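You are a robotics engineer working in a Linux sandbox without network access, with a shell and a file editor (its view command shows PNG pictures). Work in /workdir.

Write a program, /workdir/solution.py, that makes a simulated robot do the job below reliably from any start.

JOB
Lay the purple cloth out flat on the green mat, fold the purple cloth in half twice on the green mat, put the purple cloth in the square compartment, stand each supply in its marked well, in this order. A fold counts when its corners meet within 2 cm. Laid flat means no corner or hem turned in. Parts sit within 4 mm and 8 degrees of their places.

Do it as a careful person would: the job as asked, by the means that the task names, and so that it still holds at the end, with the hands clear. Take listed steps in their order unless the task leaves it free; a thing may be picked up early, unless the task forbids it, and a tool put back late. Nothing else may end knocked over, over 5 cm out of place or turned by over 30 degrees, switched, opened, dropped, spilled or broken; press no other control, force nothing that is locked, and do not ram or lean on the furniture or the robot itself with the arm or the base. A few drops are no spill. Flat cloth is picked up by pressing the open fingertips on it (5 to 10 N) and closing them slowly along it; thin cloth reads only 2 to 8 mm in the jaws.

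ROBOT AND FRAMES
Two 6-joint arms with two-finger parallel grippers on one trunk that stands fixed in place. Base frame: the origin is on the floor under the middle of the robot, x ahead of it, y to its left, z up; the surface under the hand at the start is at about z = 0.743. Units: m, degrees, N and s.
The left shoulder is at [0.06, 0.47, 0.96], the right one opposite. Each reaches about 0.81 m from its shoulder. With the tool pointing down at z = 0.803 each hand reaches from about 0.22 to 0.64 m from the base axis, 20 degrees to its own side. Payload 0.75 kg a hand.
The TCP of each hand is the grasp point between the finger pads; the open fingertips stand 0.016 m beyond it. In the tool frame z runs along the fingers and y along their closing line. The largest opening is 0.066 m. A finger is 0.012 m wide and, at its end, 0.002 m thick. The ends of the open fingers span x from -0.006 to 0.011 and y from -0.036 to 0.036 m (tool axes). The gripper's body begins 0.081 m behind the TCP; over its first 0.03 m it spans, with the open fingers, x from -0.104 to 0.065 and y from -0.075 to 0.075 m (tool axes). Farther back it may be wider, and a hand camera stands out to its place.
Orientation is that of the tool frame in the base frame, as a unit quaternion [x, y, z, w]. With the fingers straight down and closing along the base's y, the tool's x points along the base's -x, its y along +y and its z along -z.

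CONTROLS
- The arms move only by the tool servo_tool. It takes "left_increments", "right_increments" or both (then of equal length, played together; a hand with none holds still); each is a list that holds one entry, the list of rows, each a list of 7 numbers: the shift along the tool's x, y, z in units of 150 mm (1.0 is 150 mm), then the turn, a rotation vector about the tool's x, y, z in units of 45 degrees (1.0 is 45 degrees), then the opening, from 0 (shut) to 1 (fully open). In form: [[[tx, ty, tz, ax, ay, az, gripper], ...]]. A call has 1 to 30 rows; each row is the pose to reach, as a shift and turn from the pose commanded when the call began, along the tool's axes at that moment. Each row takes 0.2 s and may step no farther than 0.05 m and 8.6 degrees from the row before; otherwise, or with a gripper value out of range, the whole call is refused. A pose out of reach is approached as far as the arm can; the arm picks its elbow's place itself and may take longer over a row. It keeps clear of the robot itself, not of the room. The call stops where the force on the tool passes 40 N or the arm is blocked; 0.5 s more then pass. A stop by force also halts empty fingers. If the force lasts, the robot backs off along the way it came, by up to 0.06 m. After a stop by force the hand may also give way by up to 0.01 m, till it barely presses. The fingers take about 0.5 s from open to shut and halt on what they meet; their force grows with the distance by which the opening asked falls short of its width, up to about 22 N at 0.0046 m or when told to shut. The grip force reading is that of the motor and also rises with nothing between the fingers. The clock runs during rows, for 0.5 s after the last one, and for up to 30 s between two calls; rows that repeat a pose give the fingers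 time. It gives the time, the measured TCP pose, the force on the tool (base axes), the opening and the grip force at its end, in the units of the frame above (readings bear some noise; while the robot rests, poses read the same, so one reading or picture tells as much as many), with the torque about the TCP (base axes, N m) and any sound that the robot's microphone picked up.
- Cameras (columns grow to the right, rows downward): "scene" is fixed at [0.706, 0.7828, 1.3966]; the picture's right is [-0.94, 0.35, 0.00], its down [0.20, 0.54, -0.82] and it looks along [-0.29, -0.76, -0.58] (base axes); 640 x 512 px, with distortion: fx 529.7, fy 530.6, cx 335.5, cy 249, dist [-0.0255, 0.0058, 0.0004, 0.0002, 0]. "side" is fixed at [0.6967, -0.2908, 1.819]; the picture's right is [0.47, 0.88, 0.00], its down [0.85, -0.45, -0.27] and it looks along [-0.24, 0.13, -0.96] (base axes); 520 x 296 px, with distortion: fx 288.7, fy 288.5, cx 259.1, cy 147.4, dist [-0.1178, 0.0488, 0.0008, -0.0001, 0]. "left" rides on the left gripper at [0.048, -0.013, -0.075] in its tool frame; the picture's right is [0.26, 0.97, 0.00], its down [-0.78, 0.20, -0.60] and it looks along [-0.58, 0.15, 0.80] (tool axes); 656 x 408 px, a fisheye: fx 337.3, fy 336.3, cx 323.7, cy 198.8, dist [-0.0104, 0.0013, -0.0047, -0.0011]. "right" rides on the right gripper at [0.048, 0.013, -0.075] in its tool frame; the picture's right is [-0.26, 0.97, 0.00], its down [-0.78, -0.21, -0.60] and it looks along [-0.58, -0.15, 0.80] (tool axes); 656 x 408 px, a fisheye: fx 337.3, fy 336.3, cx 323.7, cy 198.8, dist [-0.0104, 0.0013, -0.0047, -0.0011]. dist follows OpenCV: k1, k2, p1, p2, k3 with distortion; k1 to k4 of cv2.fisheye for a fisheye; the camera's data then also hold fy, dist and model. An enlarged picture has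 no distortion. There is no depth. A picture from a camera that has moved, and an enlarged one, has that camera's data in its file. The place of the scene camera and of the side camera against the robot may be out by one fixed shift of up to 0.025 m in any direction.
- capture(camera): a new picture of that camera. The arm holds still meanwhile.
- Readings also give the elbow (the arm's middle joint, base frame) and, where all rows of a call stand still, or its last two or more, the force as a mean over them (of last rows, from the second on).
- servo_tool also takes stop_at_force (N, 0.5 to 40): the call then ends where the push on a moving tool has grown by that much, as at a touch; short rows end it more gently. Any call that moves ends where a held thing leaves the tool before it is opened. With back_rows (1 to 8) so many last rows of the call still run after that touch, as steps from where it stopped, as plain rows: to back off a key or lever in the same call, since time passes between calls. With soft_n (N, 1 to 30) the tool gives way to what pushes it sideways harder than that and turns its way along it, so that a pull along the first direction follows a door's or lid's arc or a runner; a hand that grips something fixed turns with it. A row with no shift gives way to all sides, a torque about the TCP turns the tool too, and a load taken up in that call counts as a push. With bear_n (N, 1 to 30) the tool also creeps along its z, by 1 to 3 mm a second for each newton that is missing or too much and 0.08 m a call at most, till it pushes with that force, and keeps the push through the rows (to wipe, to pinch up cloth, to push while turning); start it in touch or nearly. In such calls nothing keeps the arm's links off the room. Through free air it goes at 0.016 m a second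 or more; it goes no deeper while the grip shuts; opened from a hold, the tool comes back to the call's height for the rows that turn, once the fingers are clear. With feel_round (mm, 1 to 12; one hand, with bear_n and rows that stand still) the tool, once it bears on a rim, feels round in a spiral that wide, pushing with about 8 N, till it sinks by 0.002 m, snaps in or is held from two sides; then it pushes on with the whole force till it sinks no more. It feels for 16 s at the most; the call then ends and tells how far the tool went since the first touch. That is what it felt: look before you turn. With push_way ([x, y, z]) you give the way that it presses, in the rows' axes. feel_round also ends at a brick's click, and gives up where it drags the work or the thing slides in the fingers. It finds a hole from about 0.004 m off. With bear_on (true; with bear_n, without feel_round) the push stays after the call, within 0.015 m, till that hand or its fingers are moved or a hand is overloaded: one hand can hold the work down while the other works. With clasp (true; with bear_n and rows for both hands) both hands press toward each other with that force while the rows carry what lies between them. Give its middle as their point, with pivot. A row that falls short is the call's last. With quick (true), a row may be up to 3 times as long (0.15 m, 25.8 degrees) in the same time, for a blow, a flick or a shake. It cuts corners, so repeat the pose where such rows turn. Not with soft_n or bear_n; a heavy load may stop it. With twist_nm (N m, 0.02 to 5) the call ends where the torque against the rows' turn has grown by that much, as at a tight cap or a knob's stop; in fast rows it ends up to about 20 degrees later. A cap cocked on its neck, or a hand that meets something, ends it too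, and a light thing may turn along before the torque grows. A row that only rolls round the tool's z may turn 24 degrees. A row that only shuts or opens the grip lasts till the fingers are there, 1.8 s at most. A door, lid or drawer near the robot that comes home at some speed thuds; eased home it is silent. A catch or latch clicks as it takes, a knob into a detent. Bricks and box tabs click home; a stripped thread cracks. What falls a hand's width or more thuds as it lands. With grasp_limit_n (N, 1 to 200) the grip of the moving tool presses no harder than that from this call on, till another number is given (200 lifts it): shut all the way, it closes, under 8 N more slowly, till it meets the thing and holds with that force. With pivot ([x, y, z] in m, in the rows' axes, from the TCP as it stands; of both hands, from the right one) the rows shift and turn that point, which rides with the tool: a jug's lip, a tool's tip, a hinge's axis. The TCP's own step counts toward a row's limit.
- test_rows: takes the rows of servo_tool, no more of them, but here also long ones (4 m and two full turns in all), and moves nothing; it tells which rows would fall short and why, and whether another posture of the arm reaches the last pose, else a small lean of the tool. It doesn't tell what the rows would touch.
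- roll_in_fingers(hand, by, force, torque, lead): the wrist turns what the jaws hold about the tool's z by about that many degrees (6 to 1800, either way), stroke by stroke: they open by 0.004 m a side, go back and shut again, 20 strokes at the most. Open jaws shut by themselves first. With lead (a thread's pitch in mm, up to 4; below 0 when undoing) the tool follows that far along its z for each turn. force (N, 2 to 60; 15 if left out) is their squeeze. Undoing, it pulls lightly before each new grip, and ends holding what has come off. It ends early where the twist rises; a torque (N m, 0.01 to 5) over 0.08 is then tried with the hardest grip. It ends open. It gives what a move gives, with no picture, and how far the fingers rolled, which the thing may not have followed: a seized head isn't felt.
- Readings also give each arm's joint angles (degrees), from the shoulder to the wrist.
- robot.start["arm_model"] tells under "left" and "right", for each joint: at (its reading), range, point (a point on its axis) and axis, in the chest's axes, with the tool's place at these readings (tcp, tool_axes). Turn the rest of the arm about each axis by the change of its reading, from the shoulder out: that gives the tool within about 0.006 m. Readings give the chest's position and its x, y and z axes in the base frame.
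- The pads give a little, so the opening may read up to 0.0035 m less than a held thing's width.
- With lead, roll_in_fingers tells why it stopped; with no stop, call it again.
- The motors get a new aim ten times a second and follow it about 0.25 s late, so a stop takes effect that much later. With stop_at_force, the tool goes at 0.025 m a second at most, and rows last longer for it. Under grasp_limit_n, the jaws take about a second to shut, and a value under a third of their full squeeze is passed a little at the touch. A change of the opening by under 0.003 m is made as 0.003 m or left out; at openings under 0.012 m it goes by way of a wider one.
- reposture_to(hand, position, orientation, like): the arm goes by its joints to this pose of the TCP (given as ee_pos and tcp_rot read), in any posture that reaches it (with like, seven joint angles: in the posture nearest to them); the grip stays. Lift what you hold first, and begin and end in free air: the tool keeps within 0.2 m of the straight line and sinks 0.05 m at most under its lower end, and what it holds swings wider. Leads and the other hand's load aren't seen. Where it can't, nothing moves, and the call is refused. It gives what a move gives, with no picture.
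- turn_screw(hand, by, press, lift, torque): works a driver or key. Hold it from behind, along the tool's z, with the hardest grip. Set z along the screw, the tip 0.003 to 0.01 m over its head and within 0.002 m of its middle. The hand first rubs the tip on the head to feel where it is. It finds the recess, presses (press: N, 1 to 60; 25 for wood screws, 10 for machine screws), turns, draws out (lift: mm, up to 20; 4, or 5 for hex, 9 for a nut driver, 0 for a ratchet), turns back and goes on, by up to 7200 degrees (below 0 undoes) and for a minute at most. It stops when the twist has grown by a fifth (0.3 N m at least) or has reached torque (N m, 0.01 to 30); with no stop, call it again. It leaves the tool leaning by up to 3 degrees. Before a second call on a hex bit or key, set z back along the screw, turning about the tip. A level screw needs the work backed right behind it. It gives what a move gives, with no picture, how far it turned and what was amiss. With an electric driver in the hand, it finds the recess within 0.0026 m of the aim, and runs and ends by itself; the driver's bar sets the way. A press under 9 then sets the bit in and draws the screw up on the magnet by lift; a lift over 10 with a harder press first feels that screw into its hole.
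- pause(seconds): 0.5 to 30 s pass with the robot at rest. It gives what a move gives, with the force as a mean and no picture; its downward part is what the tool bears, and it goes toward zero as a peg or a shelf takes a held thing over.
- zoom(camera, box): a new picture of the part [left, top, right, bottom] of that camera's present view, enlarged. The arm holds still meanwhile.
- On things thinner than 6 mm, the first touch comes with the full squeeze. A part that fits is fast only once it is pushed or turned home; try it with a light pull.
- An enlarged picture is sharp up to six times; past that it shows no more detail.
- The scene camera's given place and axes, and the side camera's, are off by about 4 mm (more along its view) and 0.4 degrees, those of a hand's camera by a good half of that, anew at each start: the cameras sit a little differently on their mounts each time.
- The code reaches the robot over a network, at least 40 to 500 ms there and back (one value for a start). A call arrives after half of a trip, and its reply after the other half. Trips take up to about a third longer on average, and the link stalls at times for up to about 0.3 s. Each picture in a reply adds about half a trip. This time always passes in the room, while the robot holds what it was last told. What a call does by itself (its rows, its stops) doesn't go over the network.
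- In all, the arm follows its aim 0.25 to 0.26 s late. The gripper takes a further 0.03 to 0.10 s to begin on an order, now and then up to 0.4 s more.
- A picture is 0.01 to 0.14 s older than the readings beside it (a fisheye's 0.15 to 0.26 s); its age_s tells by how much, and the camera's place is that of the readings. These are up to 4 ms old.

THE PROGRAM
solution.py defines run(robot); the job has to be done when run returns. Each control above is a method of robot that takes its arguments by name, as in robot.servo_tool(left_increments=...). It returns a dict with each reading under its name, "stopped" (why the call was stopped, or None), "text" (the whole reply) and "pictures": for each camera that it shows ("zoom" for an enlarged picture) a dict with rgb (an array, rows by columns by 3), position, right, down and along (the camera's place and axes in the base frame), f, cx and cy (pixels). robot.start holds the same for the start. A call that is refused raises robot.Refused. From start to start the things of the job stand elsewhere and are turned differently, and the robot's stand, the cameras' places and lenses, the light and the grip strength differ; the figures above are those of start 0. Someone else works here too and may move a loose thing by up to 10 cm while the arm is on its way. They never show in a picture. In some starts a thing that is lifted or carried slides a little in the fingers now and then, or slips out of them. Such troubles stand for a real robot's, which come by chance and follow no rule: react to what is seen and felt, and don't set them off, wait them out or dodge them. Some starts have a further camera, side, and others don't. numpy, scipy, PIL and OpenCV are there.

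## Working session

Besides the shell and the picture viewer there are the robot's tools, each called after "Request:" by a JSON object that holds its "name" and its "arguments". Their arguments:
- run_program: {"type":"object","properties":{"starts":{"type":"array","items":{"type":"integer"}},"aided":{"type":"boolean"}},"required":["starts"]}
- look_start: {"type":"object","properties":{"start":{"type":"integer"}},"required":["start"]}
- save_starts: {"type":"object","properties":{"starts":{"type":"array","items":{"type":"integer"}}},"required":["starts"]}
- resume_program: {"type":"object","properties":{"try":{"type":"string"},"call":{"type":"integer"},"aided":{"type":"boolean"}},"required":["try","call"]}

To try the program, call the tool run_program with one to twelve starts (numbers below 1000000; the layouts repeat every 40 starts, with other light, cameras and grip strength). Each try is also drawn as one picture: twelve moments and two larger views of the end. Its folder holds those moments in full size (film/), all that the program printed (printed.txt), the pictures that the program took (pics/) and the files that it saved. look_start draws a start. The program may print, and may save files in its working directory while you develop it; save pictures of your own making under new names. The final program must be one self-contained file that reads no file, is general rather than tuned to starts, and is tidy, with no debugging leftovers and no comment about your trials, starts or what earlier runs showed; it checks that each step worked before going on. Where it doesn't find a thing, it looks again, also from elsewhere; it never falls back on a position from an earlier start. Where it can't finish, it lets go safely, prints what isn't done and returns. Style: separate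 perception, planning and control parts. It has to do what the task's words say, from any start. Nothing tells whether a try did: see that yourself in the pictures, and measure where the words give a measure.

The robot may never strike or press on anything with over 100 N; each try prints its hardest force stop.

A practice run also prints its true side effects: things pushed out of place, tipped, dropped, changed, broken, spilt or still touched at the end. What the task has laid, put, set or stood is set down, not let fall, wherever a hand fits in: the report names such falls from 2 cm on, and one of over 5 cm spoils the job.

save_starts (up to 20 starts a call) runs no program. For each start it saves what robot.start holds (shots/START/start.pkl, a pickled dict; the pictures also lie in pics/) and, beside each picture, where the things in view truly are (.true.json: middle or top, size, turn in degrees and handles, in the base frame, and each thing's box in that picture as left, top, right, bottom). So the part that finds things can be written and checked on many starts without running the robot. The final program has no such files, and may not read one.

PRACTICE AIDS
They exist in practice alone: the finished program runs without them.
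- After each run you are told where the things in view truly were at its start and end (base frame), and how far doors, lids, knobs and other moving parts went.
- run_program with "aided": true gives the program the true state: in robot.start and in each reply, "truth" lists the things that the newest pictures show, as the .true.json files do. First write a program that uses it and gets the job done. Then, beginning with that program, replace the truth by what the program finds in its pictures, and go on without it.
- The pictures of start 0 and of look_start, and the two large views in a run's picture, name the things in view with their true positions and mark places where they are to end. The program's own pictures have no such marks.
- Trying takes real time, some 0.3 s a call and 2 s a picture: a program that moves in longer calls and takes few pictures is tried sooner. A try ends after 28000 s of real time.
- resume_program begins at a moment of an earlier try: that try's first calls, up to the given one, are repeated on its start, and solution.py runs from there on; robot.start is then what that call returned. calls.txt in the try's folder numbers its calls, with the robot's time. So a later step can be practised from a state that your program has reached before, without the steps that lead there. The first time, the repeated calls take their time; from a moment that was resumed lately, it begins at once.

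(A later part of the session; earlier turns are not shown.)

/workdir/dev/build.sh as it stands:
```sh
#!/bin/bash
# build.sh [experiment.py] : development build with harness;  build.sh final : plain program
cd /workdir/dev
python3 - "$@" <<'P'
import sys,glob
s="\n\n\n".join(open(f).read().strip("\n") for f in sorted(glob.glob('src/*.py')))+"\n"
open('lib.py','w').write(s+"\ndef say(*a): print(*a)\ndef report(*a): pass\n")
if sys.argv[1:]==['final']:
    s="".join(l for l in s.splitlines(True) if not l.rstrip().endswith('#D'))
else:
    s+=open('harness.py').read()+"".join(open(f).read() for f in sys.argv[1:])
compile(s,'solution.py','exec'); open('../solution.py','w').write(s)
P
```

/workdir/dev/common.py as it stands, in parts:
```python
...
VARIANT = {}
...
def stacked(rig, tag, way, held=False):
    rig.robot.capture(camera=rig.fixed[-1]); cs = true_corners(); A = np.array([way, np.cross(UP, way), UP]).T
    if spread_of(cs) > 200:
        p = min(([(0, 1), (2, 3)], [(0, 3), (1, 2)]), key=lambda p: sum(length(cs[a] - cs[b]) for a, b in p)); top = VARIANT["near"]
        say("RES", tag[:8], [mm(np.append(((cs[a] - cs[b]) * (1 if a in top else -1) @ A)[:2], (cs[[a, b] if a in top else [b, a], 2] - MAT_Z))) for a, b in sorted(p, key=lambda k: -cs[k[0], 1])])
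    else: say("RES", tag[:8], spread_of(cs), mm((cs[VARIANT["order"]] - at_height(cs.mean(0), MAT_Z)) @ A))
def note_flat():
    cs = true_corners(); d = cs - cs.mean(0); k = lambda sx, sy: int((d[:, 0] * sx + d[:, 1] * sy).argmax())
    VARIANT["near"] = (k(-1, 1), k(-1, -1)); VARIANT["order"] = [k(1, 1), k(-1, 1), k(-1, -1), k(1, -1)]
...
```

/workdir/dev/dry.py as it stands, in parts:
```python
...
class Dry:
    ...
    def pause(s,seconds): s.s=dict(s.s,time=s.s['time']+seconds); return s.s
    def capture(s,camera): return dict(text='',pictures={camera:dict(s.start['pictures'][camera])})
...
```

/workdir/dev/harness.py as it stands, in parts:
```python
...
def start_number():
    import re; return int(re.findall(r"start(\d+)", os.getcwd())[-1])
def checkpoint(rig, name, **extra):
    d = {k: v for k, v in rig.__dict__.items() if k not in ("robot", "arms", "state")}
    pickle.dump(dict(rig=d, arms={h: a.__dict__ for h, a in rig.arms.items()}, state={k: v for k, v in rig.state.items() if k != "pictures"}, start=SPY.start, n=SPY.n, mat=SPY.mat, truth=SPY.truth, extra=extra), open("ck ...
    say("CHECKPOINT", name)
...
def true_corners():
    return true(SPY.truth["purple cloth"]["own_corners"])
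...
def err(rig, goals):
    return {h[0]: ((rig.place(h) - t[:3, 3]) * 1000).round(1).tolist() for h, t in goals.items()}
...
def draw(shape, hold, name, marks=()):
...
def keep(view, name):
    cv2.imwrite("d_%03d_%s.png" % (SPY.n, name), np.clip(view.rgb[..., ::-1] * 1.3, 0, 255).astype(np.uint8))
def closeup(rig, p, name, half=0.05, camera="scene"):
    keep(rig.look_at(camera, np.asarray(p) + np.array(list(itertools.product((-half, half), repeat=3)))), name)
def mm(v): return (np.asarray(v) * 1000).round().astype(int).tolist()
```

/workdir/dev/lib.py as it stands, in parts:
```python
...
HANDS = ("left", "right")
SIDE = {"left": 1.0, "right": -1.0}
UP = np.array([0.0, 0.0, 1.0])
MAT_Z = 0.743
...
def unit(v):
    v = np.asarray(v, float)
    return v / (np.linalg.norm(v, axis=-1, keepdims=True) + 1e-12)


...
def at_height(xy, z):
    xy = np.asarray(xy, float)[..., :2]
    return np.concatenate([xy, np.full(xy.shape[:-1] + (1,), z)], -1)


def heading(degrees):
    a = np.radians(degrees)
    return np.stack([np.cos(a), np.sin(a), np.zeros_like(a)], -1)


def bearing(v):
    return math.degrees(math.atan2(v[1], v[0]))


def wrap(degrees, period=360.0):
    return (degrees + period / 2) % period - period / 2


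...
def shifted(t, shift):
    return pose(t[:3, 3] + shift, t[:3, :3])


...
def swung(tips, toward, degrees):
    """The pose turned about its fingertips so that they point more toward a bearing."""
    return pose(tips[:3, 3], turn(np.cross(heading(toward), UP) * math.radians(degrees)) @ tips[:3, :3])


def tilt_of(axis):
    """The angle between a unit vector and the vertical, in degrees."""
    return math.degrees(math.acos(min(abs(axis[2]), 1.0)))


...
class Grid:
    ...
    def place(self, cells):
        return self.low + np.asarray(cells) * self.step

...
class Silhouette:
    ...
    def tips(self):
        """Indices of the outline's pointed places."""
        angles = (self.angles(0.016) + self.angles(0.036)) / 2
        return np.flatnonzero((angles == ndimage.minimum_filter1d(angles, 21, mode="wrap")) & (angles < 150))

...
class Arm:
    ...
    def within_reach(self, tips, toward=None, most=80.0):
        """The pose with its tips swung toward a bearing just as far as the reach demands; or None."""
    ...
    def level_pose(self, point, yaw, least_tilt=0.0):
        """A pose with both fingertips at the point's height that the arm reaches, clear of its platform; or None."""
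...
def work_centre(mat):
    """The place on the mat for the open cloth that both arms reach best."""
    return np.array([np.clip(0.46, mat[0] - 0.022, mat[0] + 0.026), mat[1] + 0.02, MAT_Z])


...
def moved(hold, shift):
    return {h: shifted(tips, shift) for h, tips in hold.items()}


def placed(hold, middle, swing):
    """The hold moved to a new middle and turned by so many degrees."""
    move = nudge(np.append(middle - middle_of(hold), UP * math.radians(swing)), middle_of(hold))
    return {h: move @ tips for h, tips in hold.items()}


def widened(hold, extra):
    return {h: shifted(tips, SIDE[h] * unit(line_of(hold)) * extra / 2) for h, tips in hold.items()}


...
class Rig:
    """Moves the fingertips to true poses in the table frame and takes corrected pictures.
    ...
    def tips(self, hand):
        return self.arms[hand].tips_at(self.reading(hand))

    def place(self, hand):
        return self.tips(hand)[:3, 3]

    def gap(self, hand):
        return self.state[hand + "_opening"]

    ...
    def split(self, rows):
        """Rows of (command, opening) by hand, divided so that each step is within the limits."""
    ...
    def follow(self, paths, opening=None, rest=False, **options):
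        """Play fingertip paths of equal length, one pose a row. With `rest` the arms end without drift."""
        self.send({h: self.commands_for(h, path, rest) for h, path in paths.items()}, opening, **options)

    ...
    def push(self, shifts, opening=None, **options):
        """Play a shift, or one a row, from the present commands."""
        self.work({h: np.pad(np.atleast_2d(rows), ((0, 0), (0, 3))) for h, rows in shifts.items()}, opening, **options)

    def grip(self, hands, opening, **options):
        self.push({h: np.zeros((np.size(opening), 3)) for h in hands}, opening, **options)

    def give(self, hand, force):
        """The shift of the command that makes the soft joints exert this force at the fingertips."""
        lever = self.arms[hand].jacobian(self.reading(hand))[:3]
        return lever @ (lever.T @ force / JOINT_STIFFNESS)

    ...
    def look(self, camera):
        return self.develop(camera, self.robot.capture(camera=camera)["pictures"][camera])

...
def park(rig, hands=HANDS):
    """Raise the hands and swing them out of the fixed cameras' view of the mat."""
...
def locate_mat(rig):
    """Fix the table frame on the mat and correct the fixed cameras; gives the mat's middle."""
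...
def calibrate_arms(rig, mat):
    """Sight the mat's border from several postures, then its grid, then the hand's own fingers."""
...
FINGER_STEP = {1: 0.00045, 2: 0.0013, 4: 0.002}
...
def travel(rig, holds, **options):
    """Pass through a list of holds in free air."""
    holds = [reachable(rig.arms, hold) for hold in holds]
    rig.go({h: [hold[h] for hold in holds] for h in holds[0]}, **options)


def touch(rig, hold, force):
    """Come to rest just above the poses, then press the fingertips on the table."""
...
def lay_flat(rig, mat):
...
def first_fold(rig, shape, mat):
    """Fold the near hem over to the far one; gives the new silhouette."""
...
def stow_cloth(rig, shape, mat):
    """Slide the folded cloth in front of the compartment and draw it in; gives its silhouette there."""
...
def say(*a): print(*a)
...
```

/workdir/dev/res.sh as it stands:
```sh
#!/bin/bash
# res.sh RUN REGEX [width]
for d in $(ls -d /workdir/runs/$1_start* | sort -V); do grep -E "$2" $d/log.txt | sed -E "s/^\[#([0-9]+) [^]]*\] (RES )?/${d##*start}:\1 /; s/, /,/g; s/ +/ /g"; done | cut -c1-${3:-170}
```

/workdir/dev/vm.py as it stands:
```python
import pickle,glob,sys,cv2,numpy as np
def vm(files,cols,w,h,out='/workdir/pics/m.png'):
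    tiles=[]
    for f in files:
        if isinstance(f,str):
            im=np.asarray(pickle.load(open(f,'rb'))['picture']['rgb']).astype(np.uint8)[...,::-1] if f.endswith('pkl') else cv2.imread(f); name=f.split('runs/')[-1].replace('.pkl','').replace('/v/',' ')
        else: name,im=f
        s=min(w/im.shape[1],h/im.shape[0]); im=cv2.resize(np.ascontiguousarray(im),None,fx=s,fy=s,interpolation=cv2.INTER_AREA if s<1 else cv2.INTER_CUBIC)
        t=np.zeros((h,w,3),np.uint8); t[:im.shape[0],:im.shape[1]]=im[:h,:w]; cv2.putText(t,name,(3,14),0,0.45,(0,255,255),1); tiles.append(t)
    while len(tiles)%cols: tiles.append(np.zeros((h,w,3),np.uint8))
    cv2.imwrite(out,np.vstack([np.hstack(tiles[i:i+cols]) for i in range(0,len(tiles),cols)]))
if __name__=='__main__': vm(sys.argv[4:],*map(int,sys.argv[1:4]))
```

Request:
{"name": "run_program", "arguments": {"starts": [84,86,88,50,52,96,98,82,53,81,47,51], "aided": true}}

```text
start 84: the program ran to its end; ended at 352 s after 232 calls; force stops 0; side effects: none; picture: runs/033_start84/film.png
truly, at the start (base frame, m): purple cloth middle [0.533, 0.323, 0.762], its own corners [[0.449, 0.377, 0.741], [0.502, 0.286, 0.741], [0.503, 0.214, 0.741], [0.653, 0.369, 0.743]], 21% lying open; green mat top [0.475, -0.04, 0.743], turned -90.0 degrees; square compartment top [0.502, -0.395, 0.745], turned -90.0 degrees; small foam ball middle [0.43, 0.313, 0.762], turned -84.0 degrees; small glue pot middle [0.328, 0.225, 0.761], turned -143.0 degrees; blue pin tube middle [0.412, 0.246, 0.764], turned 143.0 degrees; red ribbon roll middle [0.308, 0.42, 0.755], turned -12.0 degrees; gold thread bobbin middle [0.37, 0.315, 0.76], turned 8.0 degrees; wooden kit case middle [0.46, -0.395, 0.752], turned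 -90.0 degrees
truly, at the end (base frame, m): purple cloth middle [0.354, -0.054, 0.749], its own corners [[0.275, -0.123, 0.746], [0.266, -0.169, 0.744], [0.504, 0.014, 0.744], [0.5, 0.017, 0.746]], 38% lying open; green mat top [0.475, -0.04, 0.743], turned -90.0 degrees; square compartment top [0.502, -0.395, 0.745], turned -90.0 degrees; small foam ball middle [0.429, 0.313, 0.762], turned -86.0 degrees; small glue pot middle [0.328, 0.225, 0.761], turned -143.0 degrees; blue pin tube middle [0.412, 0.246, 0.764], turned 143.0 degrees; red ribbon roll middle [0.308, 0.42, 0.755], turned -12.0 degrees; gold thread bobbin middle [0.37, 0.315, 0.76], turned 8.0 degrees; wooden kit case middle [0.46, -0.395, 0.752], turned -90.0 degrees

start 86: the program ran to its end; ended at 483 s after 342 calls; force stops 0; side effects: none; picture: runs/033_start86/film.png
truly, at the start (base frame, m): purple cloth middle [0.525, 0.302, 0.763], its own corners [[0.456, 0.383, 0.741], [0.485, 0.268, 0.741], [0.479, 0.192, 0.741], [0.649, 0.363, 0.742]], 26% lying open; green mat top [0.425, -0.04, 0.743], turned -90.0 degrees; square compartment top [0.452, -0.395, 0.745], turned -90.0 degrees; small foam ball middle [0.334, 0.355, 0.762], turned 18.0 degrees; small glue pot middle [0.307, 0.287, 0.761], turned 159.0 degrees; blue pin tube middle [0.347, 0.22, 0.764], turned -168.0 degrees; red ribbon roll middle [0.421, 0.46, 0.755], turned 156.0 degrees; gold thread bobbin middle [0.367, 0.291, 0.76], turned -19.0 degrees
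truly, at the end (base frame, m): purple cloth middle [0.389, -0.021, 0.75], its own corners [[0.514, 0.004, 0.768], [0.338, -0.046, 0.762], [0.502, 0.007, 0.749], [0.496, 0.011, 0.756]], 28% lying open; green mat top [0.425, -0.04, 0.743], turned -90.0 degrees; square compartment top [0.452, -0.395, 0.745], turned -90.0 degrees; small foam ball middle [0.334, 0.355, 0.762], turned 18.0 degrees; small glue pot middle [0.307, 0.287, 0.761], turned 159.0 degrees; red ribbon roll middle [0.421, 0.46, 0.755], turned 156.0 degrees; gold thread bobbin middle [0.367, 0.291, 0.76], turned -19.0 degrees; wooden kit case middle [0.41, -0.395, 0.752], turned -90.0 degrees
TimeoutError: practice time limit

start 88: the program ran to its end; ended at 493 s after 469 calls; force stops 0; side effects: none; picture: runs/033_start88/film.png
truly, at the start (base frame, m): purple cloth middle [0.662, 0.312, 0.761], its own corners [[0.601, 0.4, 0.741], [0.57, 0.289, 0.741], [0.581, 0.257, 0.742], [0.705, 0.332, 0.78]], 20% lying open; green mat top [0.525, -0.04, 0.743], turned -90.0 degrees; square compartment top [0.552, -0.395, 0.745], turned -90.0 degrees; small foam ball middle [0.385, 0.367, 0.762], turned -76.0 degrees; small glue pot middle [0.381, 0.285, 0.761], turned -175.0 degrees; blue pin tube middle [0.443, 0.372, 0.764], turned 106.0 degrees; red ribbon roll middle [0.35, 0.22, 0.755], turned -3.0 degrees; gold thread bobbin middle [0.491, 0.227, 0.76], turned 126.0 degrees
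truly, at the end (base frame, m): purple cloth middle [0.448, -0.047, 0.749], its own corners [[0.355, -0.071, 0.756], [0.562, -0.011, 0.745], [0.568, -0.02, 0.747], [0.563, -0.008, 0.759]], 26% lying open; green mat top [0.525, -0.04, 0.743], turned -90.0 degrees; square compartment top [0.552, -0.395, 0.745], turned -90.0 degrees; small foam ball middle [0.385, 0.367, 0.762], turned -76.0 degrees; small glue pot middle [0.381, 0.285, 0.761], turned -175.0 degrees; blue pin tube middle [0.443, 0.372, 0.764], turned 106.0 degrees; red ribbon roll middle [0.35, 0.22, 0.755], turned -3.0 degrees; gold thread bobbin middle [0.491, 0.227, 0.76], turned 126.0 degrees; wooden kit case middle [0.51, -0.395, 0.752], turned -90.0 degrees
TimeoutError: practice time limit

start 50: the program ran to its end; ended at 441 s after 276 calls; force stops 0; side effects: kit crepe is still touched; picture: runs/033_start50/film.png
truly, at the start (base frame, m): purple cloth middle [0.503, 0.325, 0.763], its own corners [[0.413, 0.382, 0.741], [0.476, 0.288, 0.741], [0.489, 0.209, 0.741], [0.575, 0.387, 0.741]], 20% lying open; green mat top [0.425, -0.04, 0.743], turned -90.0 degrees; square compartment top [0.452, -0.395, 0.745], turned -90.0 degrees; small foam ball middle [0.294, 0.489, 0.762], turned -121.0 degrees; small glue pot middle [0.397, 0.433, 0.761], turned 137.0 degrees; blue pin tube middle [0.301, 0.234, 0.764], turned -55.0 degrees; red ribbon roll middle [0.364, 0.298, 0.755], turned 152.0 degrees; gold thread bobbin middle [0.402, 0.219, 0.76], turned 17.0 degrees
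truly, at the end (base frame, m): purple cloth middle [0.375, -0.047, 0.753], its own corners [[0.474, -0.13, 0.749], [0.321, -0.157, 0.776], [0.278, 0.115, 0.762], [0.574, -0.003, 0.744]], 47% lying open; green mat top [0.425, -0.04, 0.743], turned -90.0 degrees; square compartment top [0.452, -0.395, 0.745], turned -90.0 degrees; small foam ball middle [0.294, 0.489, 0.762], turned -121.0 degrees; small glue pot middle [0.397, 0.433, 0.761], turned 137.0 degrees; blue pin tube middle [0.301, 0.234, 0.764], turned -55.0 degrees; red ribbon roll middle [0.364, 0.298, 0.755], turned 152.0 degrees; gold thread bobbin middle [0.402, 0.219, 0.76], turned 17.0 degrees; wooden kit case middle [0.41, -0.395, 0.752], turned -90.0 degrees
TimeoutError: practice time limit

start 52: the program ran to its end; ended at 490 s after 432 calls; force stops 1, the hardest at 40 N; side effects: none; picture: runs/033_start52/film.png
truly, at the start (base frame, m): purple cloth middle [0.514, 0.326, 0.765], its own corners [[0.457, 0.427, 0.741], [0.458, 0.29, 0.742], [0.453, 0.227, 0.741], [0.627, 0.386, 0.741]], 21% lying open; green mat top [0.425, -0.04, 0.743], turned -90.0 degrees; square compartment top [0.452, -0.395, 0.745], turned -90.0 degrees; small foam ball middle [0.309, 0.241, 0.762], turned -130.0 degrees; small glue pot middle [0.33, 0.482, 0.761], turned -60.0 degrees; blue pin tube middle [0.34, 0.319, 0.764], turned 73.0 degrees; red ribbon roll middle [0.296, 0.399, 0.755], turned -73.0 degrees; gold thread bobbin middle [0.468, 0.398, 0.76], turned 10.0 degrees
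truly, at the end (base frame, m): purple cloth middle [0.394, -0.04, 0.745], its own corners [[0.391, -0.226, 0.744], [0.539, 0.072, 0.744], [0.539, 0.073, 0.758], [0.392, -0.217, 0.754]], 51% lying open; green mat top [0.425, -0.04, 0.743], turned -90.0 degrees; square compartment top [0.452, -0.395, 0.745], turned -90.0 degrees; small foam ball middle [0.309, 0.241, 0.762], turned -130.0 degrees; small glue pot middle [0.33, 0.482, 0.761], turned -60.0 degrees; blue pin tube middle [0.34, 0.319, 0.764], turned 73.0 degrees; red ribbon roll middle [0.296, 0.399, 0.755], turned -73.0 degrees; gold thread bobbin middle [0.468, 0.399, 0.76], turned 10.0 degrees; wooden kit case middle [0.41, -0.395, 0.752], turned -90.0 degrees
TimeoutError: practice time limit

start 96: the program ran to its end; ended at 352 s after 240 calls; force stops 0; side effects: none; picture: runs/033_start96/film.png
truly, at the start (base frame, m): purple cloth middle [0.54, 0.307, 0.763], its own corners [[0.445, 0.352, 0.741], [0.521, 0.269, 0.741], [0.531, 0.2, 0.741], [0.55, 0.385, 0.749]], 18% lying open; green mat top [0.425, -0.04, 0.743], turned -90.0 degrees; square compartment top [0.452, -0.395, 0.745], turned -90.0 degrees; small foam ball middle [0.347, 0.234, 0.762], turned -95.0 degrees; small glue pot middle [0.385, 0.477, 0.761], turned -5.0 degrees; blue pin tube middle [0.361, 0.297, 0.764], turned 30.0 degrees; red ribbon roll middle [0.281, 0.26, 0.755], turned -92.0 degrees; gold thread bobbin middle [0.356, 0.351, 0.76], turned -62.0 degrees
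truly, at the end (base frame, m): purple cloth middle [0.439, -0.111, 0.75], its own corners [[0.563, -0.076, 0.744], [0.514, -0.095, 0.744], [0.483, -0.083, 0.747], [0.482, -0.049, 0.744]], 27% lying open; green mat top [0.425, -0.04, 0.743], turned -90.0 degrees; square compartment top [0.452, -0.395, 0.745], turned -90.0 degrees; small foam ball middle [0.347, 0.234, 0.762], turned -95.0 degrees; small glue pot middle [0.385, 0.477, 0.761], turned -5.0 degrees; blue pin tube middle [0.361, 0.297, 0.764], turned 30.0 degrees; red ribbon roll middle [0.281, 0.26, 0.755], turned -92.0 degrees; gold thread bobbin middle [0.356, 0.351, 0.76], turned -62.0 degrees; wooden kit case middle [0.41, -0.395, 0.752], turned -90.0 degrees

start 98: the program ran to its end; ended at 535 s after 266 calls; force stops 0; side effects: none; picture: runs/033_start98/film.png
truly, at the start (base frame, m): purple cloth middle [0.526, 0.314, 0.766], its own corners [[0.434, 0.37, 0.742], [0.504, 0.278, 0.741], [0.518, 0.206, 0.741], [0.506, 0.383, 0.761]], 18% lying open; green mat top [0.425, -0.04, 0.743], turned -90.0 degrees; square compartment top [0.452, -0.395, 0.745], turned -90.0 degrees; small foam ball middle [0.385, 0.413, 0.762], turned 6.0 degrees; small glue pot middle [0.294, 0.254, 0.761], turned 85.0 degrees; blue pin tube middle [0.252, 0.442, 0.764], turned 50.0 degrees; red ribbon roll middle [0.381, 0.323, 0.755], turned -87.0 degrees; gold thread bobbin middle [0.408, 0.225, 0.76], turned -170.0 degrees
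truly, at the end (base frame, m): purple cloth middle [0.448, -0.022, 0.745], its own corners [[0.593, -0.168, 0.749], [0.609, 0.144, 0.752], [0.274, 0.14, 0.744], [0.286, -0.194, 0.744]], 98% lying open; green mat top [0.425, -0.04, 0.743], turned -90.0 degrees; square compartment top [0.452, -0.395, 0.745], turned -90.0 degrees; small foam ball middle [0.385, 0.413, 0.762], turned 6.0 degrees; small glue pot middle [0.294, 0.254, 0.761], turned 85.0 degrees; blue pin tube middle [0.252, 0.442, 0.764], turned 50.0 degrees; red ribbon roll middle [0.381, 0.323, 0.755], turned -87.0 degrees; gold thread bobbin middle [0.32, 0.225, 0.76], turned -167.0 degrees; wooden kit case middle [0.41, -0.395, 0.752], turned -90.0 degrees
TimeoutError: practice time limit

start 82: the program ran to its end; ended at 342 s after 232 calls; force stops 1, the hardest at 44 N; side effects: none; picture: runs/033_start82/film.png
truly, at the start (base frame, m): purple cloth middle [0.493, 0.319, 0.762], its own corners [[0.431, 0.41, 0.741], [0.456, 0.296, 0.741], [0.454, 0.218, 0.741], [0.588, 0.375, 0.741]], 21% lying open; green mat top [0.425, -0.04, 0.743], turned -90.0 degrees; square compartment top [0.452, -0.395, 0.745], turned -90.0 degrees; small foam ball middle [0.318, 0.416, 0.762], turned -176.0 degrees; small glue pot middle [0.283, 0.287, 0.761], turned -179.0 degrees; blue pin tube middle [0.38, 0.318, 0.764], turned 25.0 degrees; red ribbon roll middle [0.393, 0.389, 0.755], turned -64.0 degrees; gold thread bobbin middle [0.263, 0.233, 0.76], turned 78.0 degrees
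truly, at the end (base frame, m): purple cloth middle [0.356, -0.045, 0.748], its own corners [[0.32, -0.214, 0.746], [0.505, 0.053, 0.749], [0.506, 0.06, 0.745], [0.306, -0.111, 0.744]], 47% lying open; green mat top [0.425, -0.04, 0.743], turned -90.0 degrees; square compartment top [0.452, -0.395, 0.745], turned -90.0 degrees; small foam ball middle [0.318, 0.416, 0.762], turned -176.0 degrees; small glue pot middle [0.283, 0.287, 0.761], turned -179.0 degrees; blue pin tube middle [0.38, 0.318, 0.764], turned 25.0 degrees; red ribbon roll middle [0.393, 0.389, 0.755], turned -64.0 degrees; gold thread bobbin middle [0.263, 0.233, 0.76], turned 78.0 degrees; wooden kit case middle [0.41, -0.395, 0.752], turned -90.0 degrees

start 53: the program ran to its end; ended at 281 s after 153 calls; force stops 0; side effects: none; picture: runs/033_start53/film.png
truly, at the start (base frame, m): purple cloth middle [0.631, 0.321, 0.764], its own corners [[0.537, 0.343, 0.741], [0.603, 0.273, 0.741], [0.602, 0.213, 0.741], [0.624, 0.372, 0.797]], 21% lying open; green mat top [0.525, -0.04, 0.743], turned -90.0 degrees; square compartment top [0.552, -0.395, 0.745], turned -90.0 degrees; small foam ball middle [0.424, 0.265, 0.762], turned -153.0 degrees; small glue pot middle [0.358, 0.413, 0.761], turned -144.0 degrees; blue pin tube middle [0.356, 0.215, 0.764], turned -71.0 degrees; red ribbon roll middle [0.538, 0.43, 0.755], turned 133.0 degrees; gold thread bobbin middle [0.459, 0.326, 0.76], turned -76.0 degrees; wooden kit case middle [0.51, -0.395, 0.752], turned -90.0 degrees
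truly, at the end (base frame, m): purple cloth middle [0.481, -0.003, 0.747], its own corners [[0.494, -0.186, 0.744], [0.487, -0.181, 0.744], [0.617, 0.116, 0.744], [0.618, 0.108, 0.744]], 49% lying open; green mat top [0.525, -0.04, 0.743], turned -90.0 degrees; square compartment top [0.552, -0.395, 0.745], turned -90.0 degrees; small foam ball middle [0.424, 0.265, 0.762], turned -153.0 degrees; small glue pot middle [0.358, 0.413, 0.761], turned -144.0 degrees; blue pin tube middle [0.356, 0.215, 0.764], turned -71.0 degrees; red ribbon roll middle [0.538, 0.43, 0.755], turned 133.0 degrees; gold thread bobbin middle [0.459, 0.326, 0.76], turned -76.0 degrees; wooden kit case middle [0.51, -0.395, 0.752], turned -90.0 degrees
StopIteration

start 81: the program ran to its end; ended at 374 s after 246 calls; force stops 0; side effects: none; picture: runs/033_start81/film.png
truly, at the start (base frame, m): purple cloth middle [0.511, 0.307, 0.759], its own corners [[0.429, 0.35, 0.741], [0.479, 0.272, 0.741], [0.472, 0.205, 0.741], [0.633, 0.333, 0.743]], 22% lying open; green mat top [0.425, -0.04, 0.743], turned -90.0 degrees; square compartment top [0.452, -0.395, 0.745], turned -90.0 degrees; small foam ball middle [0.295, 0.341, 0.762], turned 97.0 degrees; small glue pot middle [0.466, 0.413, 0.761], turned -123.0 degrees; blue pin tube middle [0.356, 0.336, 0.764], turned 62.0 degrees; red ribbon roll middle [0.268, 0.268, 0.755], turned 174.0 degrees; gold thread bobbin middle [0.28, 0.205, 0.76], turned 173.0 degrees; wooden kit case middle [0.41, -0.395, 0.752], turned -90.0 degrees
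truly, at the end (base frame, m): purple cloth middle [0.401, -0.058, 0.748], its own corners [[0.509, -0.05, 0.744], [0.497, -0.007, 0.744], [0.505, -0.006, 0.749], [0.505, -0.005, 0.751]], 28% lying open; green mat top [0.425, -0.04, 0.743], turned -90.0 degrees; square compartment top [0.452, -0.395, 0.745], turned -90.0 degrees; small foam ball middle [0.295, 0.341, 0.762], turned 97.0 degrees; small glue pot middle [0.466, 0.413, 0.761], turned -123.0 degrees; blue pin tube middle [0.356, 0.336, 0.764], turned 62.0 degrees; red ribbon roll middle [0.268, 0.268, 0.755], turned 174.0 degrees; gold thread bobbin middle [0.28, 0.205, 0.76], turned 173.0 degrees; wooden kit case middle [0.41, -0.395, 0.752], turned -90.0 degrees

start 47: the program ran to its end; ended at 343 s after 203 calls; force stops 0; side effects: none; picture: runs/033_start47/film.png
truly, at the start (base frame, m): purple cloth middle [0.509, 0.316, 0.761], its own corners [[0.458, 0.428, 0.752], [0.447, 0.271, 0.741], [0.455, 0.209, 0.741], [0.58, 0.387, 0.741]], 24% lying open; green mat top [0.425, -0.04, 0.743], turned -90.0 degrees; square compartment top [0.452, -0.395, 0.745], turned -90.0 degrees; small foam ball middle [0.267, 0.352, 0.762], turned 103.0 degrees; small glue pot middle [0.358, 0.309, 0.761], turned -131.0 degrees; blue pin tube middle [0.463, 0.388, 0.764], turned 133.0 degrees; red ribbon roll middle [0.384, 0.431, 0.755], turned -39.0 degrees; gold thread bobbin middle [0.351, 0.228, 0.76], turned -143.0 degrees
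truly, at the end (base frame, m): purple cloth middle [0.393, -0.068, 0.747], its own corners [[0.504, -0.062, 0.744], [0.5, -0.053, 0.747], [0.502, -0.032, 0.749], [0.499, -0.028, 0.754]], 27% lying open; green mat top [0.425, -0.04, 0.743], turned -90.0 degrees; square compartment top [0.452, -0.395, 0.745], turned -90.0 degrees; small foam ball middle [0.267, 0.352, 0.762], turned 103.0 degrees; small glue pot middle [0.358, 0.309, 0.761], turned -131.0 degrees; blue pin tube middle [0.463, 0.388, 0.764], turned 133.0 degrees; red ribbon roll middle [0.384, 0.431, 0.755], turned -39.0 degrees; gold thread bobbin middle [0.351, 0.228, 0.76], turned -143.0 degrees; wooden kit case middle [0.41, -0.395, 0.752], turned -90.0 degrees

start 51: the program ran to its end; ended at 496 s after 285 calls; force stops 0; side effects: none; picture: runs/033_start51/film.png
truly, at the start (base frame, m): purple cloth middle [0.594, 0.295, 0.759], its own corners [[0.511, 0.334, 0.741], [0.564, 0.256, 0.741], [0.56, 0.185, 0.741], [0.709, 0.332, 0.744]], 22% lying open; green mat top [0.475, -0.04, 0.743], turned -90.0 degrees; square compartment top [0.502, -0.395, 0.745], turned -90.0 degrees; small foam ball middle [0.413, 0.321, 0.762], turned -142.0 degrees; small glue pot middle [0.337, 0.242, 0.761], turned -37.0 degrees; blue pin tube middle [0.387, 0.401, 0.764], turned -7.0 degrees; red ribbon roll middle [0.402, 0.243, 0.755], turned 101.0 degrees; gold thread bobbin middle [0.311, 0.451, 0.76], turned -41.0 degrees
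truly, at the end (base frame, m): purple cloth middle [0.41, -0.07, 0.747], its own corners [[0.516, -0.044, 0.744], [0.513, -0.042, 0.749], [0.52, -0.027, 0.749], [0.517, -0.035, 0.745]], 26% lying open; green mat top [0.475, -0.04, 0.743], turned -90.0 degrees; square compartment top [0.502, -0.395, 0.745], turned -90.0 degrees; small foam ball middle [0.413, 0.321, 0.762], turned -142.0 degrees; small glue pot middle [0.337, 0.242, 0.761], turned -37.0 degrees; blue pin tube middle [0.387, 0.401, 0.764], turned -7.0 degrees; red ribbon roll middle [0.402, 0.243, 0.755], turned 101.0 degrees; gold thread bobbin middle [0.311, 0.451, 0.76], turned -41.0 degrees; wooden kit case middle [0.46, -0.395, 0.752], turned -90.0 degrees
```

```bash
cd /workdir/dev; ./res.sh 033 "cams" 60 | grep -v side; ./res.sh 033 "TRIAL" 200 | python3 -c "
import sys,re,collections
d=collections.defaultdict(list)
for l in sys.stdin:
    p=l.split(); kind=eval(p[4]); b=eval(p[6]); a=eval(p[7]); ok=a[0][1]>-7 and a[0][2]>6; half=a[0][1]>-7
    r='Y' if ok else 'h' if half else '.'
    for k in (('step',kind[0]),('saw',kind[1]),('bite',kind[2]),('z',min(b[0][2],4)),('start',p[0].split(':')[0]+p[3])): d[k].append(r)
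for k in sorted(d): print(k,''.join(d[k]),round(d[k].count('Y')/len(d[k]),2))
"; ./res.sh 033 "RES (lift|spatula|level|room|low|SETBACK|pinch|hang|draped)" 150
```

```text
('bite', 0.018) .hY.Y.. 0.29
('bite', 0.021) .hY 0.33
('bite', 0.024) .Y..... 0.14
('saw', 0) h.h..... 0.0
('saw', 16) .YYY..Y.. 0.44
('start', '47l') .. 0.0
('start', '47r') hh 0.0
('start', '53l') . 0.0
('start', '53r') Y 1.0
('start', '81l') . 0.0
('start', '81r') Y 1.0
('start', '84l') Y 1.0
('start', '84r') . 0.0
('start', '88l') .Y 0.5
('start', '88r') .. 0.0
('start', '96l') ... 0.0
('step', 0.001) ...Y. 0.2
('step', 0.002) hh.YY...Y... 0.25
('z', 1) hh.Y.. 0.17
('z', 2) . 0.0
('z', 3) Y..Y... 0.29
('z', 4) ..Y 0.33
47:175 hang [32,13]
47:182 pinch [3.5] [[24,3,0],[26,2,0],[29,1,0],[30,0,0]]
47:191 pinch [4.1] [[7,39,0],[9,39,1],[15,-28,-1],[17,-27,-1]]
47:195 hanging [[-11,1,-126],[-17,-14,-127],[-14,10,-134],[-13,19,-132]]
47:197 draped 38 [[11,5,5],[15,10,9],[-16,-11,1],[-10,-4,5]]
51:255 hang [38,15]
51:262 pinch [4.4] [[22,3,0],[22,5,0],[27,-2,0],[25,-4,0]]
51:272 pinch [4.4] [[14,33,0],[11,36,-1],[12,-27,0],[5,-38,-1]]
51:276 hanging [[-31,2,-138],[-29,-9,-136],[-38,7,-132],[-38,12,-111]]
51:278 draped 18 [[11,0,6],[-6,2,6],[-7,-2,1],[2,1,2]]
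52:194 lift 0.07 [[22,-19,0],[25,-19,3],[1,-18,0],[0,-20,-1]]
52:196 lift 0.1 [[55,-41,12],[44,-38,20],[5,-45,0],[3,-47,-1]]
52:196 room 31 131
52:205 low {'r': [2.5,1.4,2.5]} [-2.1 -3. 7.2]
52:206 SETBACK an arm met an obstacle ['spatula','travel','go','follow','send','rows_played']
 say("RES SETBACK",why,[l.split(" in ")[-1] for l in traceback.format_exc().split("\n") if l.startswith(" File")][1:]); rig.grip(HANDS,0.02); park(rig
81:225 hang [32,10]
81:234 pinch [3.2,4.6] [[5,22,1],[1,26,-3],[14,-7,0],[18,-6,2]]
81:238 hanging [[10,1,-151],[-14,-4,-137],[-2,24,-147],[-5,26,-145]]
81:240 draped 47 [[10,4,6],[12,5,8],[-28,-19,1],[6,10,1]]
82:221 lift 0.07 [[49,-17,0],[37,-26,2],[4,-23,0],[3,-24,-1]]
82:223 lift 0.1 [[97,-17,0],[76,-40,10],[8,-44,0],[9,-45,-1]]
82:225 lift 0.125 [[139,23,18],[106,-45,29],[12,-62,0],[12,-63,-1]]
82:225 room -23 112
82:226 SETBACK an arm met an obstacle ['spatula','travel','go','follow','send','rows_played']
84:190 lift 0.07 [[19,-14,0],[25,-15,3],[1,-6,0],[2,-6,0]]
84:192 lift 0.1 [[45,-36,0],[69,-26,7],[4,-29,0],[4,-29,0]]
84:194 lift 0.125 [[70,-40,0],[85,-28,23],[6,-39,0],[6,-39,0]]
84:194 room 15 122
84:210 low {'r': [-1.8,1.1,38.6]} [-2.4 -1.9 2.4]
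84:223 spatula 0.0 [[-20,-41,-34],[17,-50,-10]]
84:225 level 0.0 [[65,-57,-63],[96,-42,-60]] 2.1
84:226 SETBACK the cloth slipped from the fingers ['spatula','fold_over']
86:254 lift 0.07 [[29,-11,0],[21,-12,0],[-2,-11,-1],[0,-10,0]]
86:256 lift 0.1 [[50,-28,0],[40,-30,0],[4,-31,-1],[5,-30,0]]
86:258 lift 0.125 [[79,-37,0],[64,-44,2],[7,-47,-1],[8,-46,0]]
86:258 room 15 121
86:279 low {'r': [-0.5,-0.9,37.2]} [-2.9684 -3.3284 1.9 ]
86:293 spatula 2.1 [[11,-45,-37],[-39,-4,-14]]
86:295 level 2.1 [[78,-45,-62],[-31,-5,3]] 7.0
88:188 lift 0.07 [[17,-14,0],[18,-13,-1],[1,-9,0],[2,-8,0]]
88:190 lift 0.1 [[38,-32,0],[40,-31,4],[3,-29,0],[5,-29,0]]
88:192 lift 0.125 [[59,-44,4],[58,-42,15],[5,-44,0],[7,-44,0]]
88:192 room 28 124
88:205 low {'r': [1.9,-2.3,28.8]} [-2.7 -3. 2.7]
88:216 spatula 1.5 [[-10,-36,-20],[-11,-9,9]]
88:221 level 1.5 [[45,-73,-72],[-5,0,18]] 2.9
96:201 lift 0.07 [[19,-23,5],[9,-6,50],[0,-21,0],[1,-19,1]]
96:201 room 10 142
96:206 low {'r': [0.4,0.7,-0.1]} [ 0. -0.5 -1.1]
96:210 spatula 3.4 [[-53,-25,7],[19,-27,46]]
96:213 level 2.7 [[-12,-3,52],[51,21,18]] 8.7
```

```bash
cd /workdir/dev; python3 vm.py 6 320 260 $(for s in 47 51; do ls /workdir/runs/033_start$s/d_*{pinchleft,ridge,pinchright,h70,h200,F2}.png; done) $(ls /workdir/runs/033_start81/d_*{F1,pinchleft,pinchright,h70,h200,F2}.png); ./res.sh 033 "RES (released|swept)" 100
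```

```text
47:116 released [[-5,0,7,3],[2,-2,5,1]]
47:127 swept [[-5,1,7,5],[4,-2,2,1]]
47:200 released 36 [[11,4,6],[13,9,11],[-15,-10,1],[-9,-3,4]]
51:245 released [[-6,-12,3,1],[-3,-2,5,1]]
51:250 swept [[-3,-9,3,1],[-4,-4,6,1]]
51:281 released 18 [[11,0,6],[-6,1,6],[-7,-2,1],[2,0,2]]
52:170 released [[-9,4,19,1],[-5,14,12,1]]
52:178 swept [[-2,2,16,1],[4,10,9,1]]
53:117 released [[2,-9,2,1],[1,-2,15,3]]
53:126 swept [[3,-8,1,1],[10,0,7,3]]
81:188 released [[-12,-1,3,6],[10,3,16,9]]
81:196 swept [[4,1,4,3],[11,4,9,7]]
81:243 released 46 [[10,4,6],[11,4,8],[-28,-19,1],[6,11,1]]
82:191 released [[-3,-14,17,1],[13,2,6,1]]
82:199 swept [[2,-6,7,2],[19,2,1,1]]
84:143 released [[-3,-4,6,2],[-22,0,3,3]]
84:150 swept [[-1,-3,3,1],[-16,-3,2,2]]
86:228 released [[-13,-14,22,5],[-1,4,4,1]]
86:236 swept [[-8,-7,21,5],[6,6,1,1]]
86:309 released 183 [[30,-29,6],[31,-21,13],[33,-41,25],[-94,90,19]]
88:123 released [[5,-5,7,3],[-13,12,15,1]]
88:133 swept [[6,-5,4,3],[-10,6,7,1]]
88:235 released [[-5,-9,4,2],[151,-157,16,13]]
96:123 released [[-34,-4,13,4],[-65,4,4,1]]
96:130 swept [[-24,4,13,3],[-76,4,4,1]]
96:227 released 82 [[-14,-13,1],[-18,20,4],[10,37,1],[21,-44,1]]
96:238 swept 85 [[-16,-12,1],[-19,21,4],[11,38,1],[24,-47,1]]
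```

View /workdir/pics/m.png

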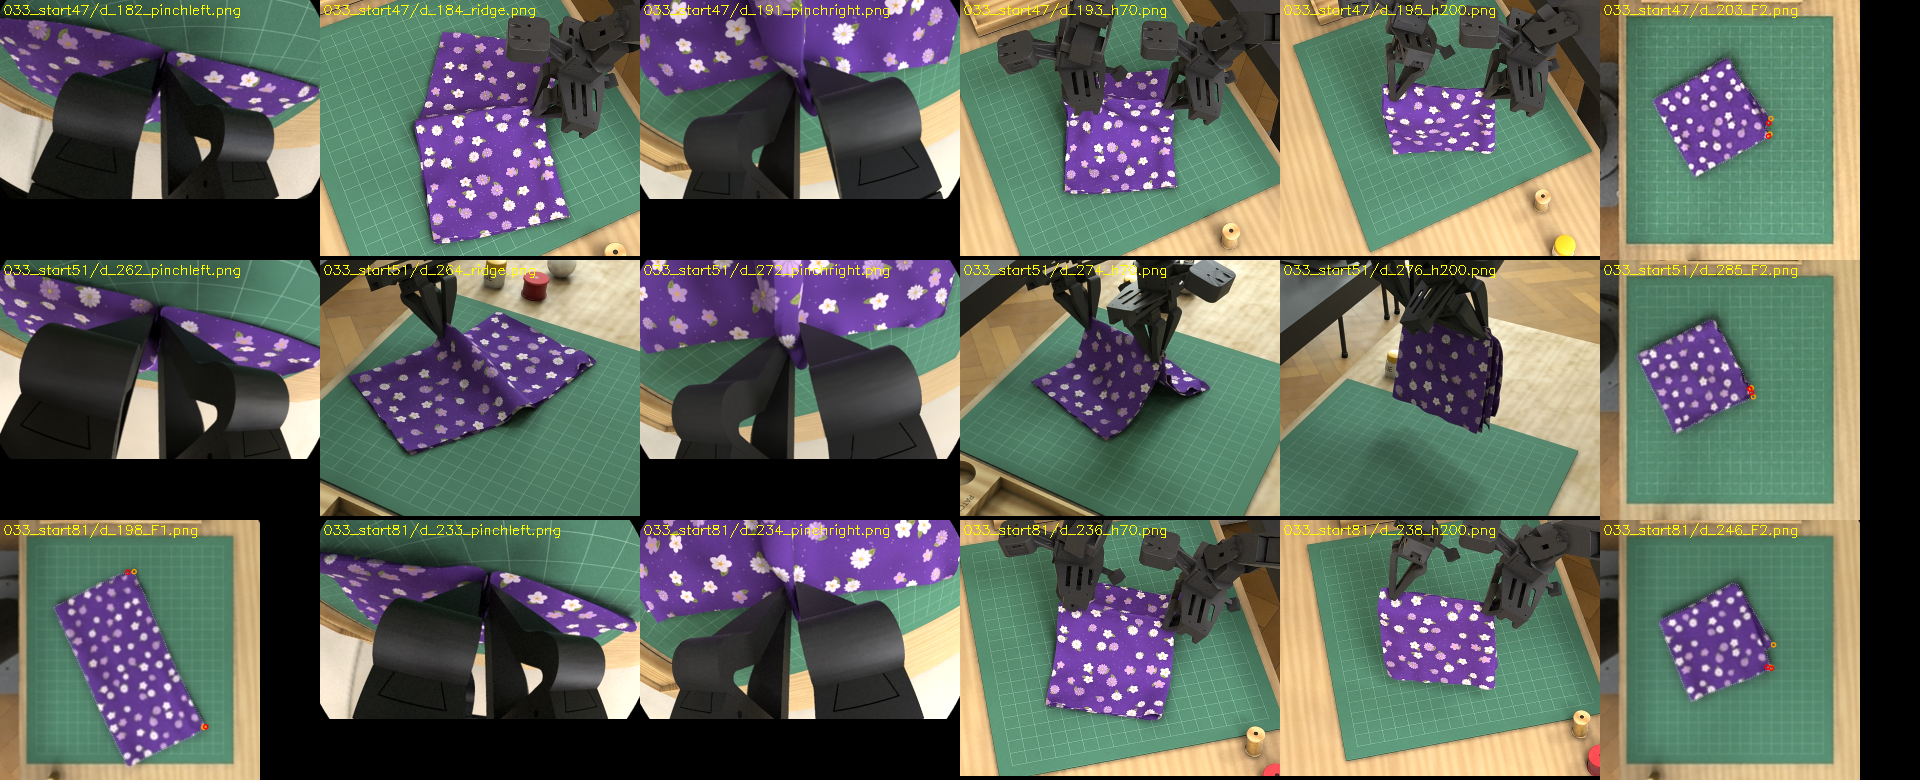

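```bash
cd /workdir/dev; cat > e25.py <<'P'
DEADLINE = 1700
RNG = None
FINGER_STEP[1] = 0.0007
def pinch(rig, hold, opening, layers):
    travel(rig, [moved(hold, UP * 0.09), moved(hold, UP * 0.02)], opening=opening, rest=True)
    touch(rig, hold, 8.0); rig.grip(hold, np.linspace(opening - 0.004, 0.010, 10))
    rig.push({h: [rig.give(h, UP * 8 * ease) for ease in (0.3, 0.6, 1.0)] for h in hold}, 0.0)
    for h in hold: keep(rig.look(h), "pinch" + h)
    say("RES pinch", opening, [round(rig.gap(h) * 1000, 1) for h in hold], err(rig, hold))
def rolled(rig, hold, way, roll):
    out = {}
    for h, t in hold.items():
        t = swung(t, bearing(-way), roll); f = rig.arms[h].within_reach(t, bearing(-way), 60 - roll); out[h] = t if f is None else f
    return out
def leave(rig, hold, way):
    course = ((0.012, 0.002, 0.0), (0.02, 0.006, 0.002), (0.028, 0.012, 0.008), (0.034, 0.02, 0.02), (0.034, 0.03, 0.05))
    rig.follow({h: [shifted(t, UP * w / 2 * abs(t[2, 1]) + way * out - t[:3, 2] * up) for w, out, up in course] for h, t in hold.items()}, [c[0] for c in course])
def hang(rig, hold, way, crease, swing, rolls):
    end = placed(hold, crease, swing); A = np.array([way, np.cross(UP, way), UP]).T
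    stages = [moved(hold, UP * 0.08), moved(hold, UP * 0.18)]
    for k, roll in enumerate(rolls):
        travel(rig, [rolled(rig, s, way, 0) for s in stages + [moved(end, UP * 0.175 - way * 0.24)]], pace=0.03); rig.pause(1.0); stages = [moved(end, UP * 0.12 - way * 0.08)]
        if k == 0: closeup(rig, np.mean([rig.place(h) for h in hold], 0) - UP * 0.07, "hang", 0.06 + 0.05 * len(hold))
        else: rig.robot.capture(camera="side")
        say("RES hanging", mm((true_corners()[VARIANT["order"]] - np.mean([rig.place(h) for h in hold], 0)) @ A))
        travel(rig, [rolled(rig, moved(end, UP * up - way * back), way, roll * share) for back, up, share in ((0.22, 0.15, 0), (0.13, 0.11, 0.4), (0.045, 0.035, 1), (0, 0, 1))], pace=0.03, rest=True)
        stacked(rig, "drape%d" % roll, way)
    leave(rig, rolled(rig, end, way, roll), way); park(rig); stacked(rig, "released", way)
def nipped(rig, nips):
    say("RES nipped", [(h[0], round(rig.gap(h) * 1000, 1), mm(n.bite), round(tilt_of(n.tips[:3, 2]))) for h, n in nips.items()])
def guarded(rig, mat, step, *a):
    try: return step(*a)
    except Setback as why:
        say("RES SETBACK", why, [l.split(" in ")[-1] for l in traceback.format_exc().split("\n") if l.startswith("  File")][1:]); rig.grip(HANDS, 0.02); park(rig)
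def folds(rig, mat, shape):
    n = start_number(); rolls = [[0, 0, 45, 45], [45, 45, 0, 20], [25, 25]]
    if n % 4 == 3: shape = first_fold(rig, shape, mat)
    else:
        c = at_height(shape.quadrangle(), MAT_Z); ends = {"left": (c[0] + c[3]) / 2, "right": (c[1] + c[2]) / 2}; line = unit(ends["left"] - ends["right"])
        hold = {h: rig.arms[h].level_pose(ends[h] - SIDE[h] * line * 0.02, bearing(-SIDE[h] * line)) for h in HANDS}
        pinch(rig, hold, float(RNG.choice([0.045, 0.064])), 1)
        hold = widened(hold, 0.003)
        hang(rig, hold, heading(180.0), np.array([max(0.335, mat[0] - 0.18), mat[1], MAT_Z + 0.007]), wrap(90 - bearing(line)), rolls[n % 3]); shape = survey(rig, mat)
    draw(shape, {}, "F1"); checkpoint(rig, "F1"); say("RES fold1", mm(shape.sides())); closeup(rig, at_height(shape.centre, MAT_Z), "F1s", 0.12)
    c = at_height(shape.quadrangle(), MAT_Z + 0.001); run = unit(c[0] + c[3] - c[1] - c[2])
    hold = {"right": rig.arms["right"].level_pose(c.mean(0), bearing(run) - 90)}
    pinch(rig, hold, float(RNG.choice([0.047, 0.064])), 2)
    hang(rig, hold, heading(-90.0), mat + [0.027, -0.17, 0.009], wrap(90 - bearing(run)), rolls[n // 3 % 3]); shape = survey(rig, mat)
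    draw(shape, {}, "F2"); checkpoint(rig, "F2"); say("RES fold2", mm(shape.sides())); closeup(rig, at_height(shape.centre, MAT_Z), "F2s", 0.08)
    shape = stow_cloth(rig, shape, mat); draw(shape, {}, "box"); stacked(rig, "boxed", heading(-90.0)); checkpoint(rig, "box")
FIRST_FOLD_BEARING = 0.0
def experiment(robot):
    global RNG, FLAP
    n = start_number(); RNG = np.random.default_rng(n); VARIANT.update(bite=0.03, aside=0.0)
    rig = Rig(robot); park(rig); SPY.mat = mat = locate_mat(rig); calibrate_arms(rig, mat); park(rig); checkpoint(rig, "cal"); say("RES cams", rig.fixed)
    for bite in (0.022, 0.03, 0.038, 0.03):
        if guarded(rig, mat, fetch_heap, rig, mat, bite): break
    shape = guarded(rig, mat, lay_flat, rig, mat) or lay_flat(rig, mat); note_flat(); checkpoint(rig, "flat")
    FLAP = 0.019
    folds(rig, mat, shape)
P
cat > /tmp/t.py <<'P'
def experiment(robot):
    global RNG, true_corners, survey
    RNG = np.random.default_rng(0); VARIANT.update(bite=0.03, aside=0.0)
    rig = Rig(robot); park(rig); SPY.mat = mat = locate_mat(rig); calibrate_arms(rig, mat); park(rig)
    VARIANT["near"] = (1, 2); VARIANT["order"]=[0,1,2,3]
    class S:
        def __init__(s,c,h): s.centre=np.array(c); s.q=s.centre+np.array([[-1,1],[-1,-1],[1,-1],[1,1]])*h
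        def quadrangle(s): return s.q
        def sides(s): return np.ones(4)*0.165
        def agrees_with(s,*a): return True
    seq=iter([S([0.43,-0.04],[0.0825,0.165])]+[S([mat[0]+0.027,-0.135],[0.0825,0.0825])]*8)
    survey = lambda *a: next(seq); globals()["draw"]=lambda *a: None
    folds(rig, mat, S(work_centre(mat)[:2],0.165))
P
./build.sh common.py e25.py /tmp/t.py && for s in 0 5; do python3 dry.py $s 200 | grep -v -E "force|hanging|drape" | cut -c1-200; done; ./build.sh common.py e25.py
```

```text
[#17 18s r0] RES pinch 0.064 [2.0, 2.0] {'l': [-12.6, 9.1, -28.4], 'r': [-11.5, -8.5, -26.7]}
[#40 53s r1] RES released 186 [[81, -49, -2], [-1, 27, -2], [-20, 101, -2], [-61, -80, -2]]
[#40 53s r1] CHECKPOINT F1
[#40 53s r1] RES fold1 [165, 165, 165, 165]
[#51 66s r1] RES pinch 0.064 [2.0] {'r': [-9.0, -10.4, -26.5]}
[#74 100s r1] RES released 186 [[-49, -81, -2], [27, 1, -2], [101, 20, -2], [-80, 61, -2]]
[#74 100s r1] CHECKPOINT F2
[#74 100s r1] RES fold2 [165, 165, 165, 165]
[#77 100s r1] RES case 1.0 [-2, 1, 0.0]
[#79 103s r1]   edge right None
[#88 113s r1] RES nipped [('r', 2.0, 30, 0)]
[#90 117s r1] RES dragged 186 [[-49, -81, -2], [27, 1, -2], [101, 20, -2], [-80, 61, -2]]
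[#101 130s r2] RES boxed 186 [[-49, -81, -2], [27, 1, -2], [101, 20, -2], [-80, 61, -2]]
[#101 130s r2] CHECKPOINT box
[#101 130s r2] END
[#17 18s r0] RES pinch 0.064 [2.0, 2.0] {'l': [-10.2, 10.7, -23.2], 'r': [-10.9, -9.5, -20.3]}
[#30 38s r1] RES released [[-148, 4, -2, -2], [-9, -74, -2, -2]]
[#30 38s r1] CHECKPOINT F1
[#30 38s r1] RES fold1 [165, 165, 165, 165]
[#41 51s r1] RES pinch 0.064 [2.0] {'r': [-8.7, -10.0, -25.6]}
[#64 85s r1] RES released [[4, 148, -2, -2], [-74, 9, -2, -2]]
[#64 85s r1] CHECKPOINT F2
[#64 85s r1] RES fold2 [165, 165, 165, 165]
[#67 85s r1] RES case 1.0 [0, 3, 0.0]
[#69 88s r1]   edge right None
[#78 99s r1] RES nipped [('r', 2.0, 30, 0)]
[#80 103s r1] RES dragged [[4, 148, -2, -2], [-74, 9, -2, -2]]
[#91 116s r1] RES boxed [[4, 148, -2, -2], [-74, 9, -2, -2]]
[#91 116s r1] CHECKPOINT box
[#91 116s r1] END
```

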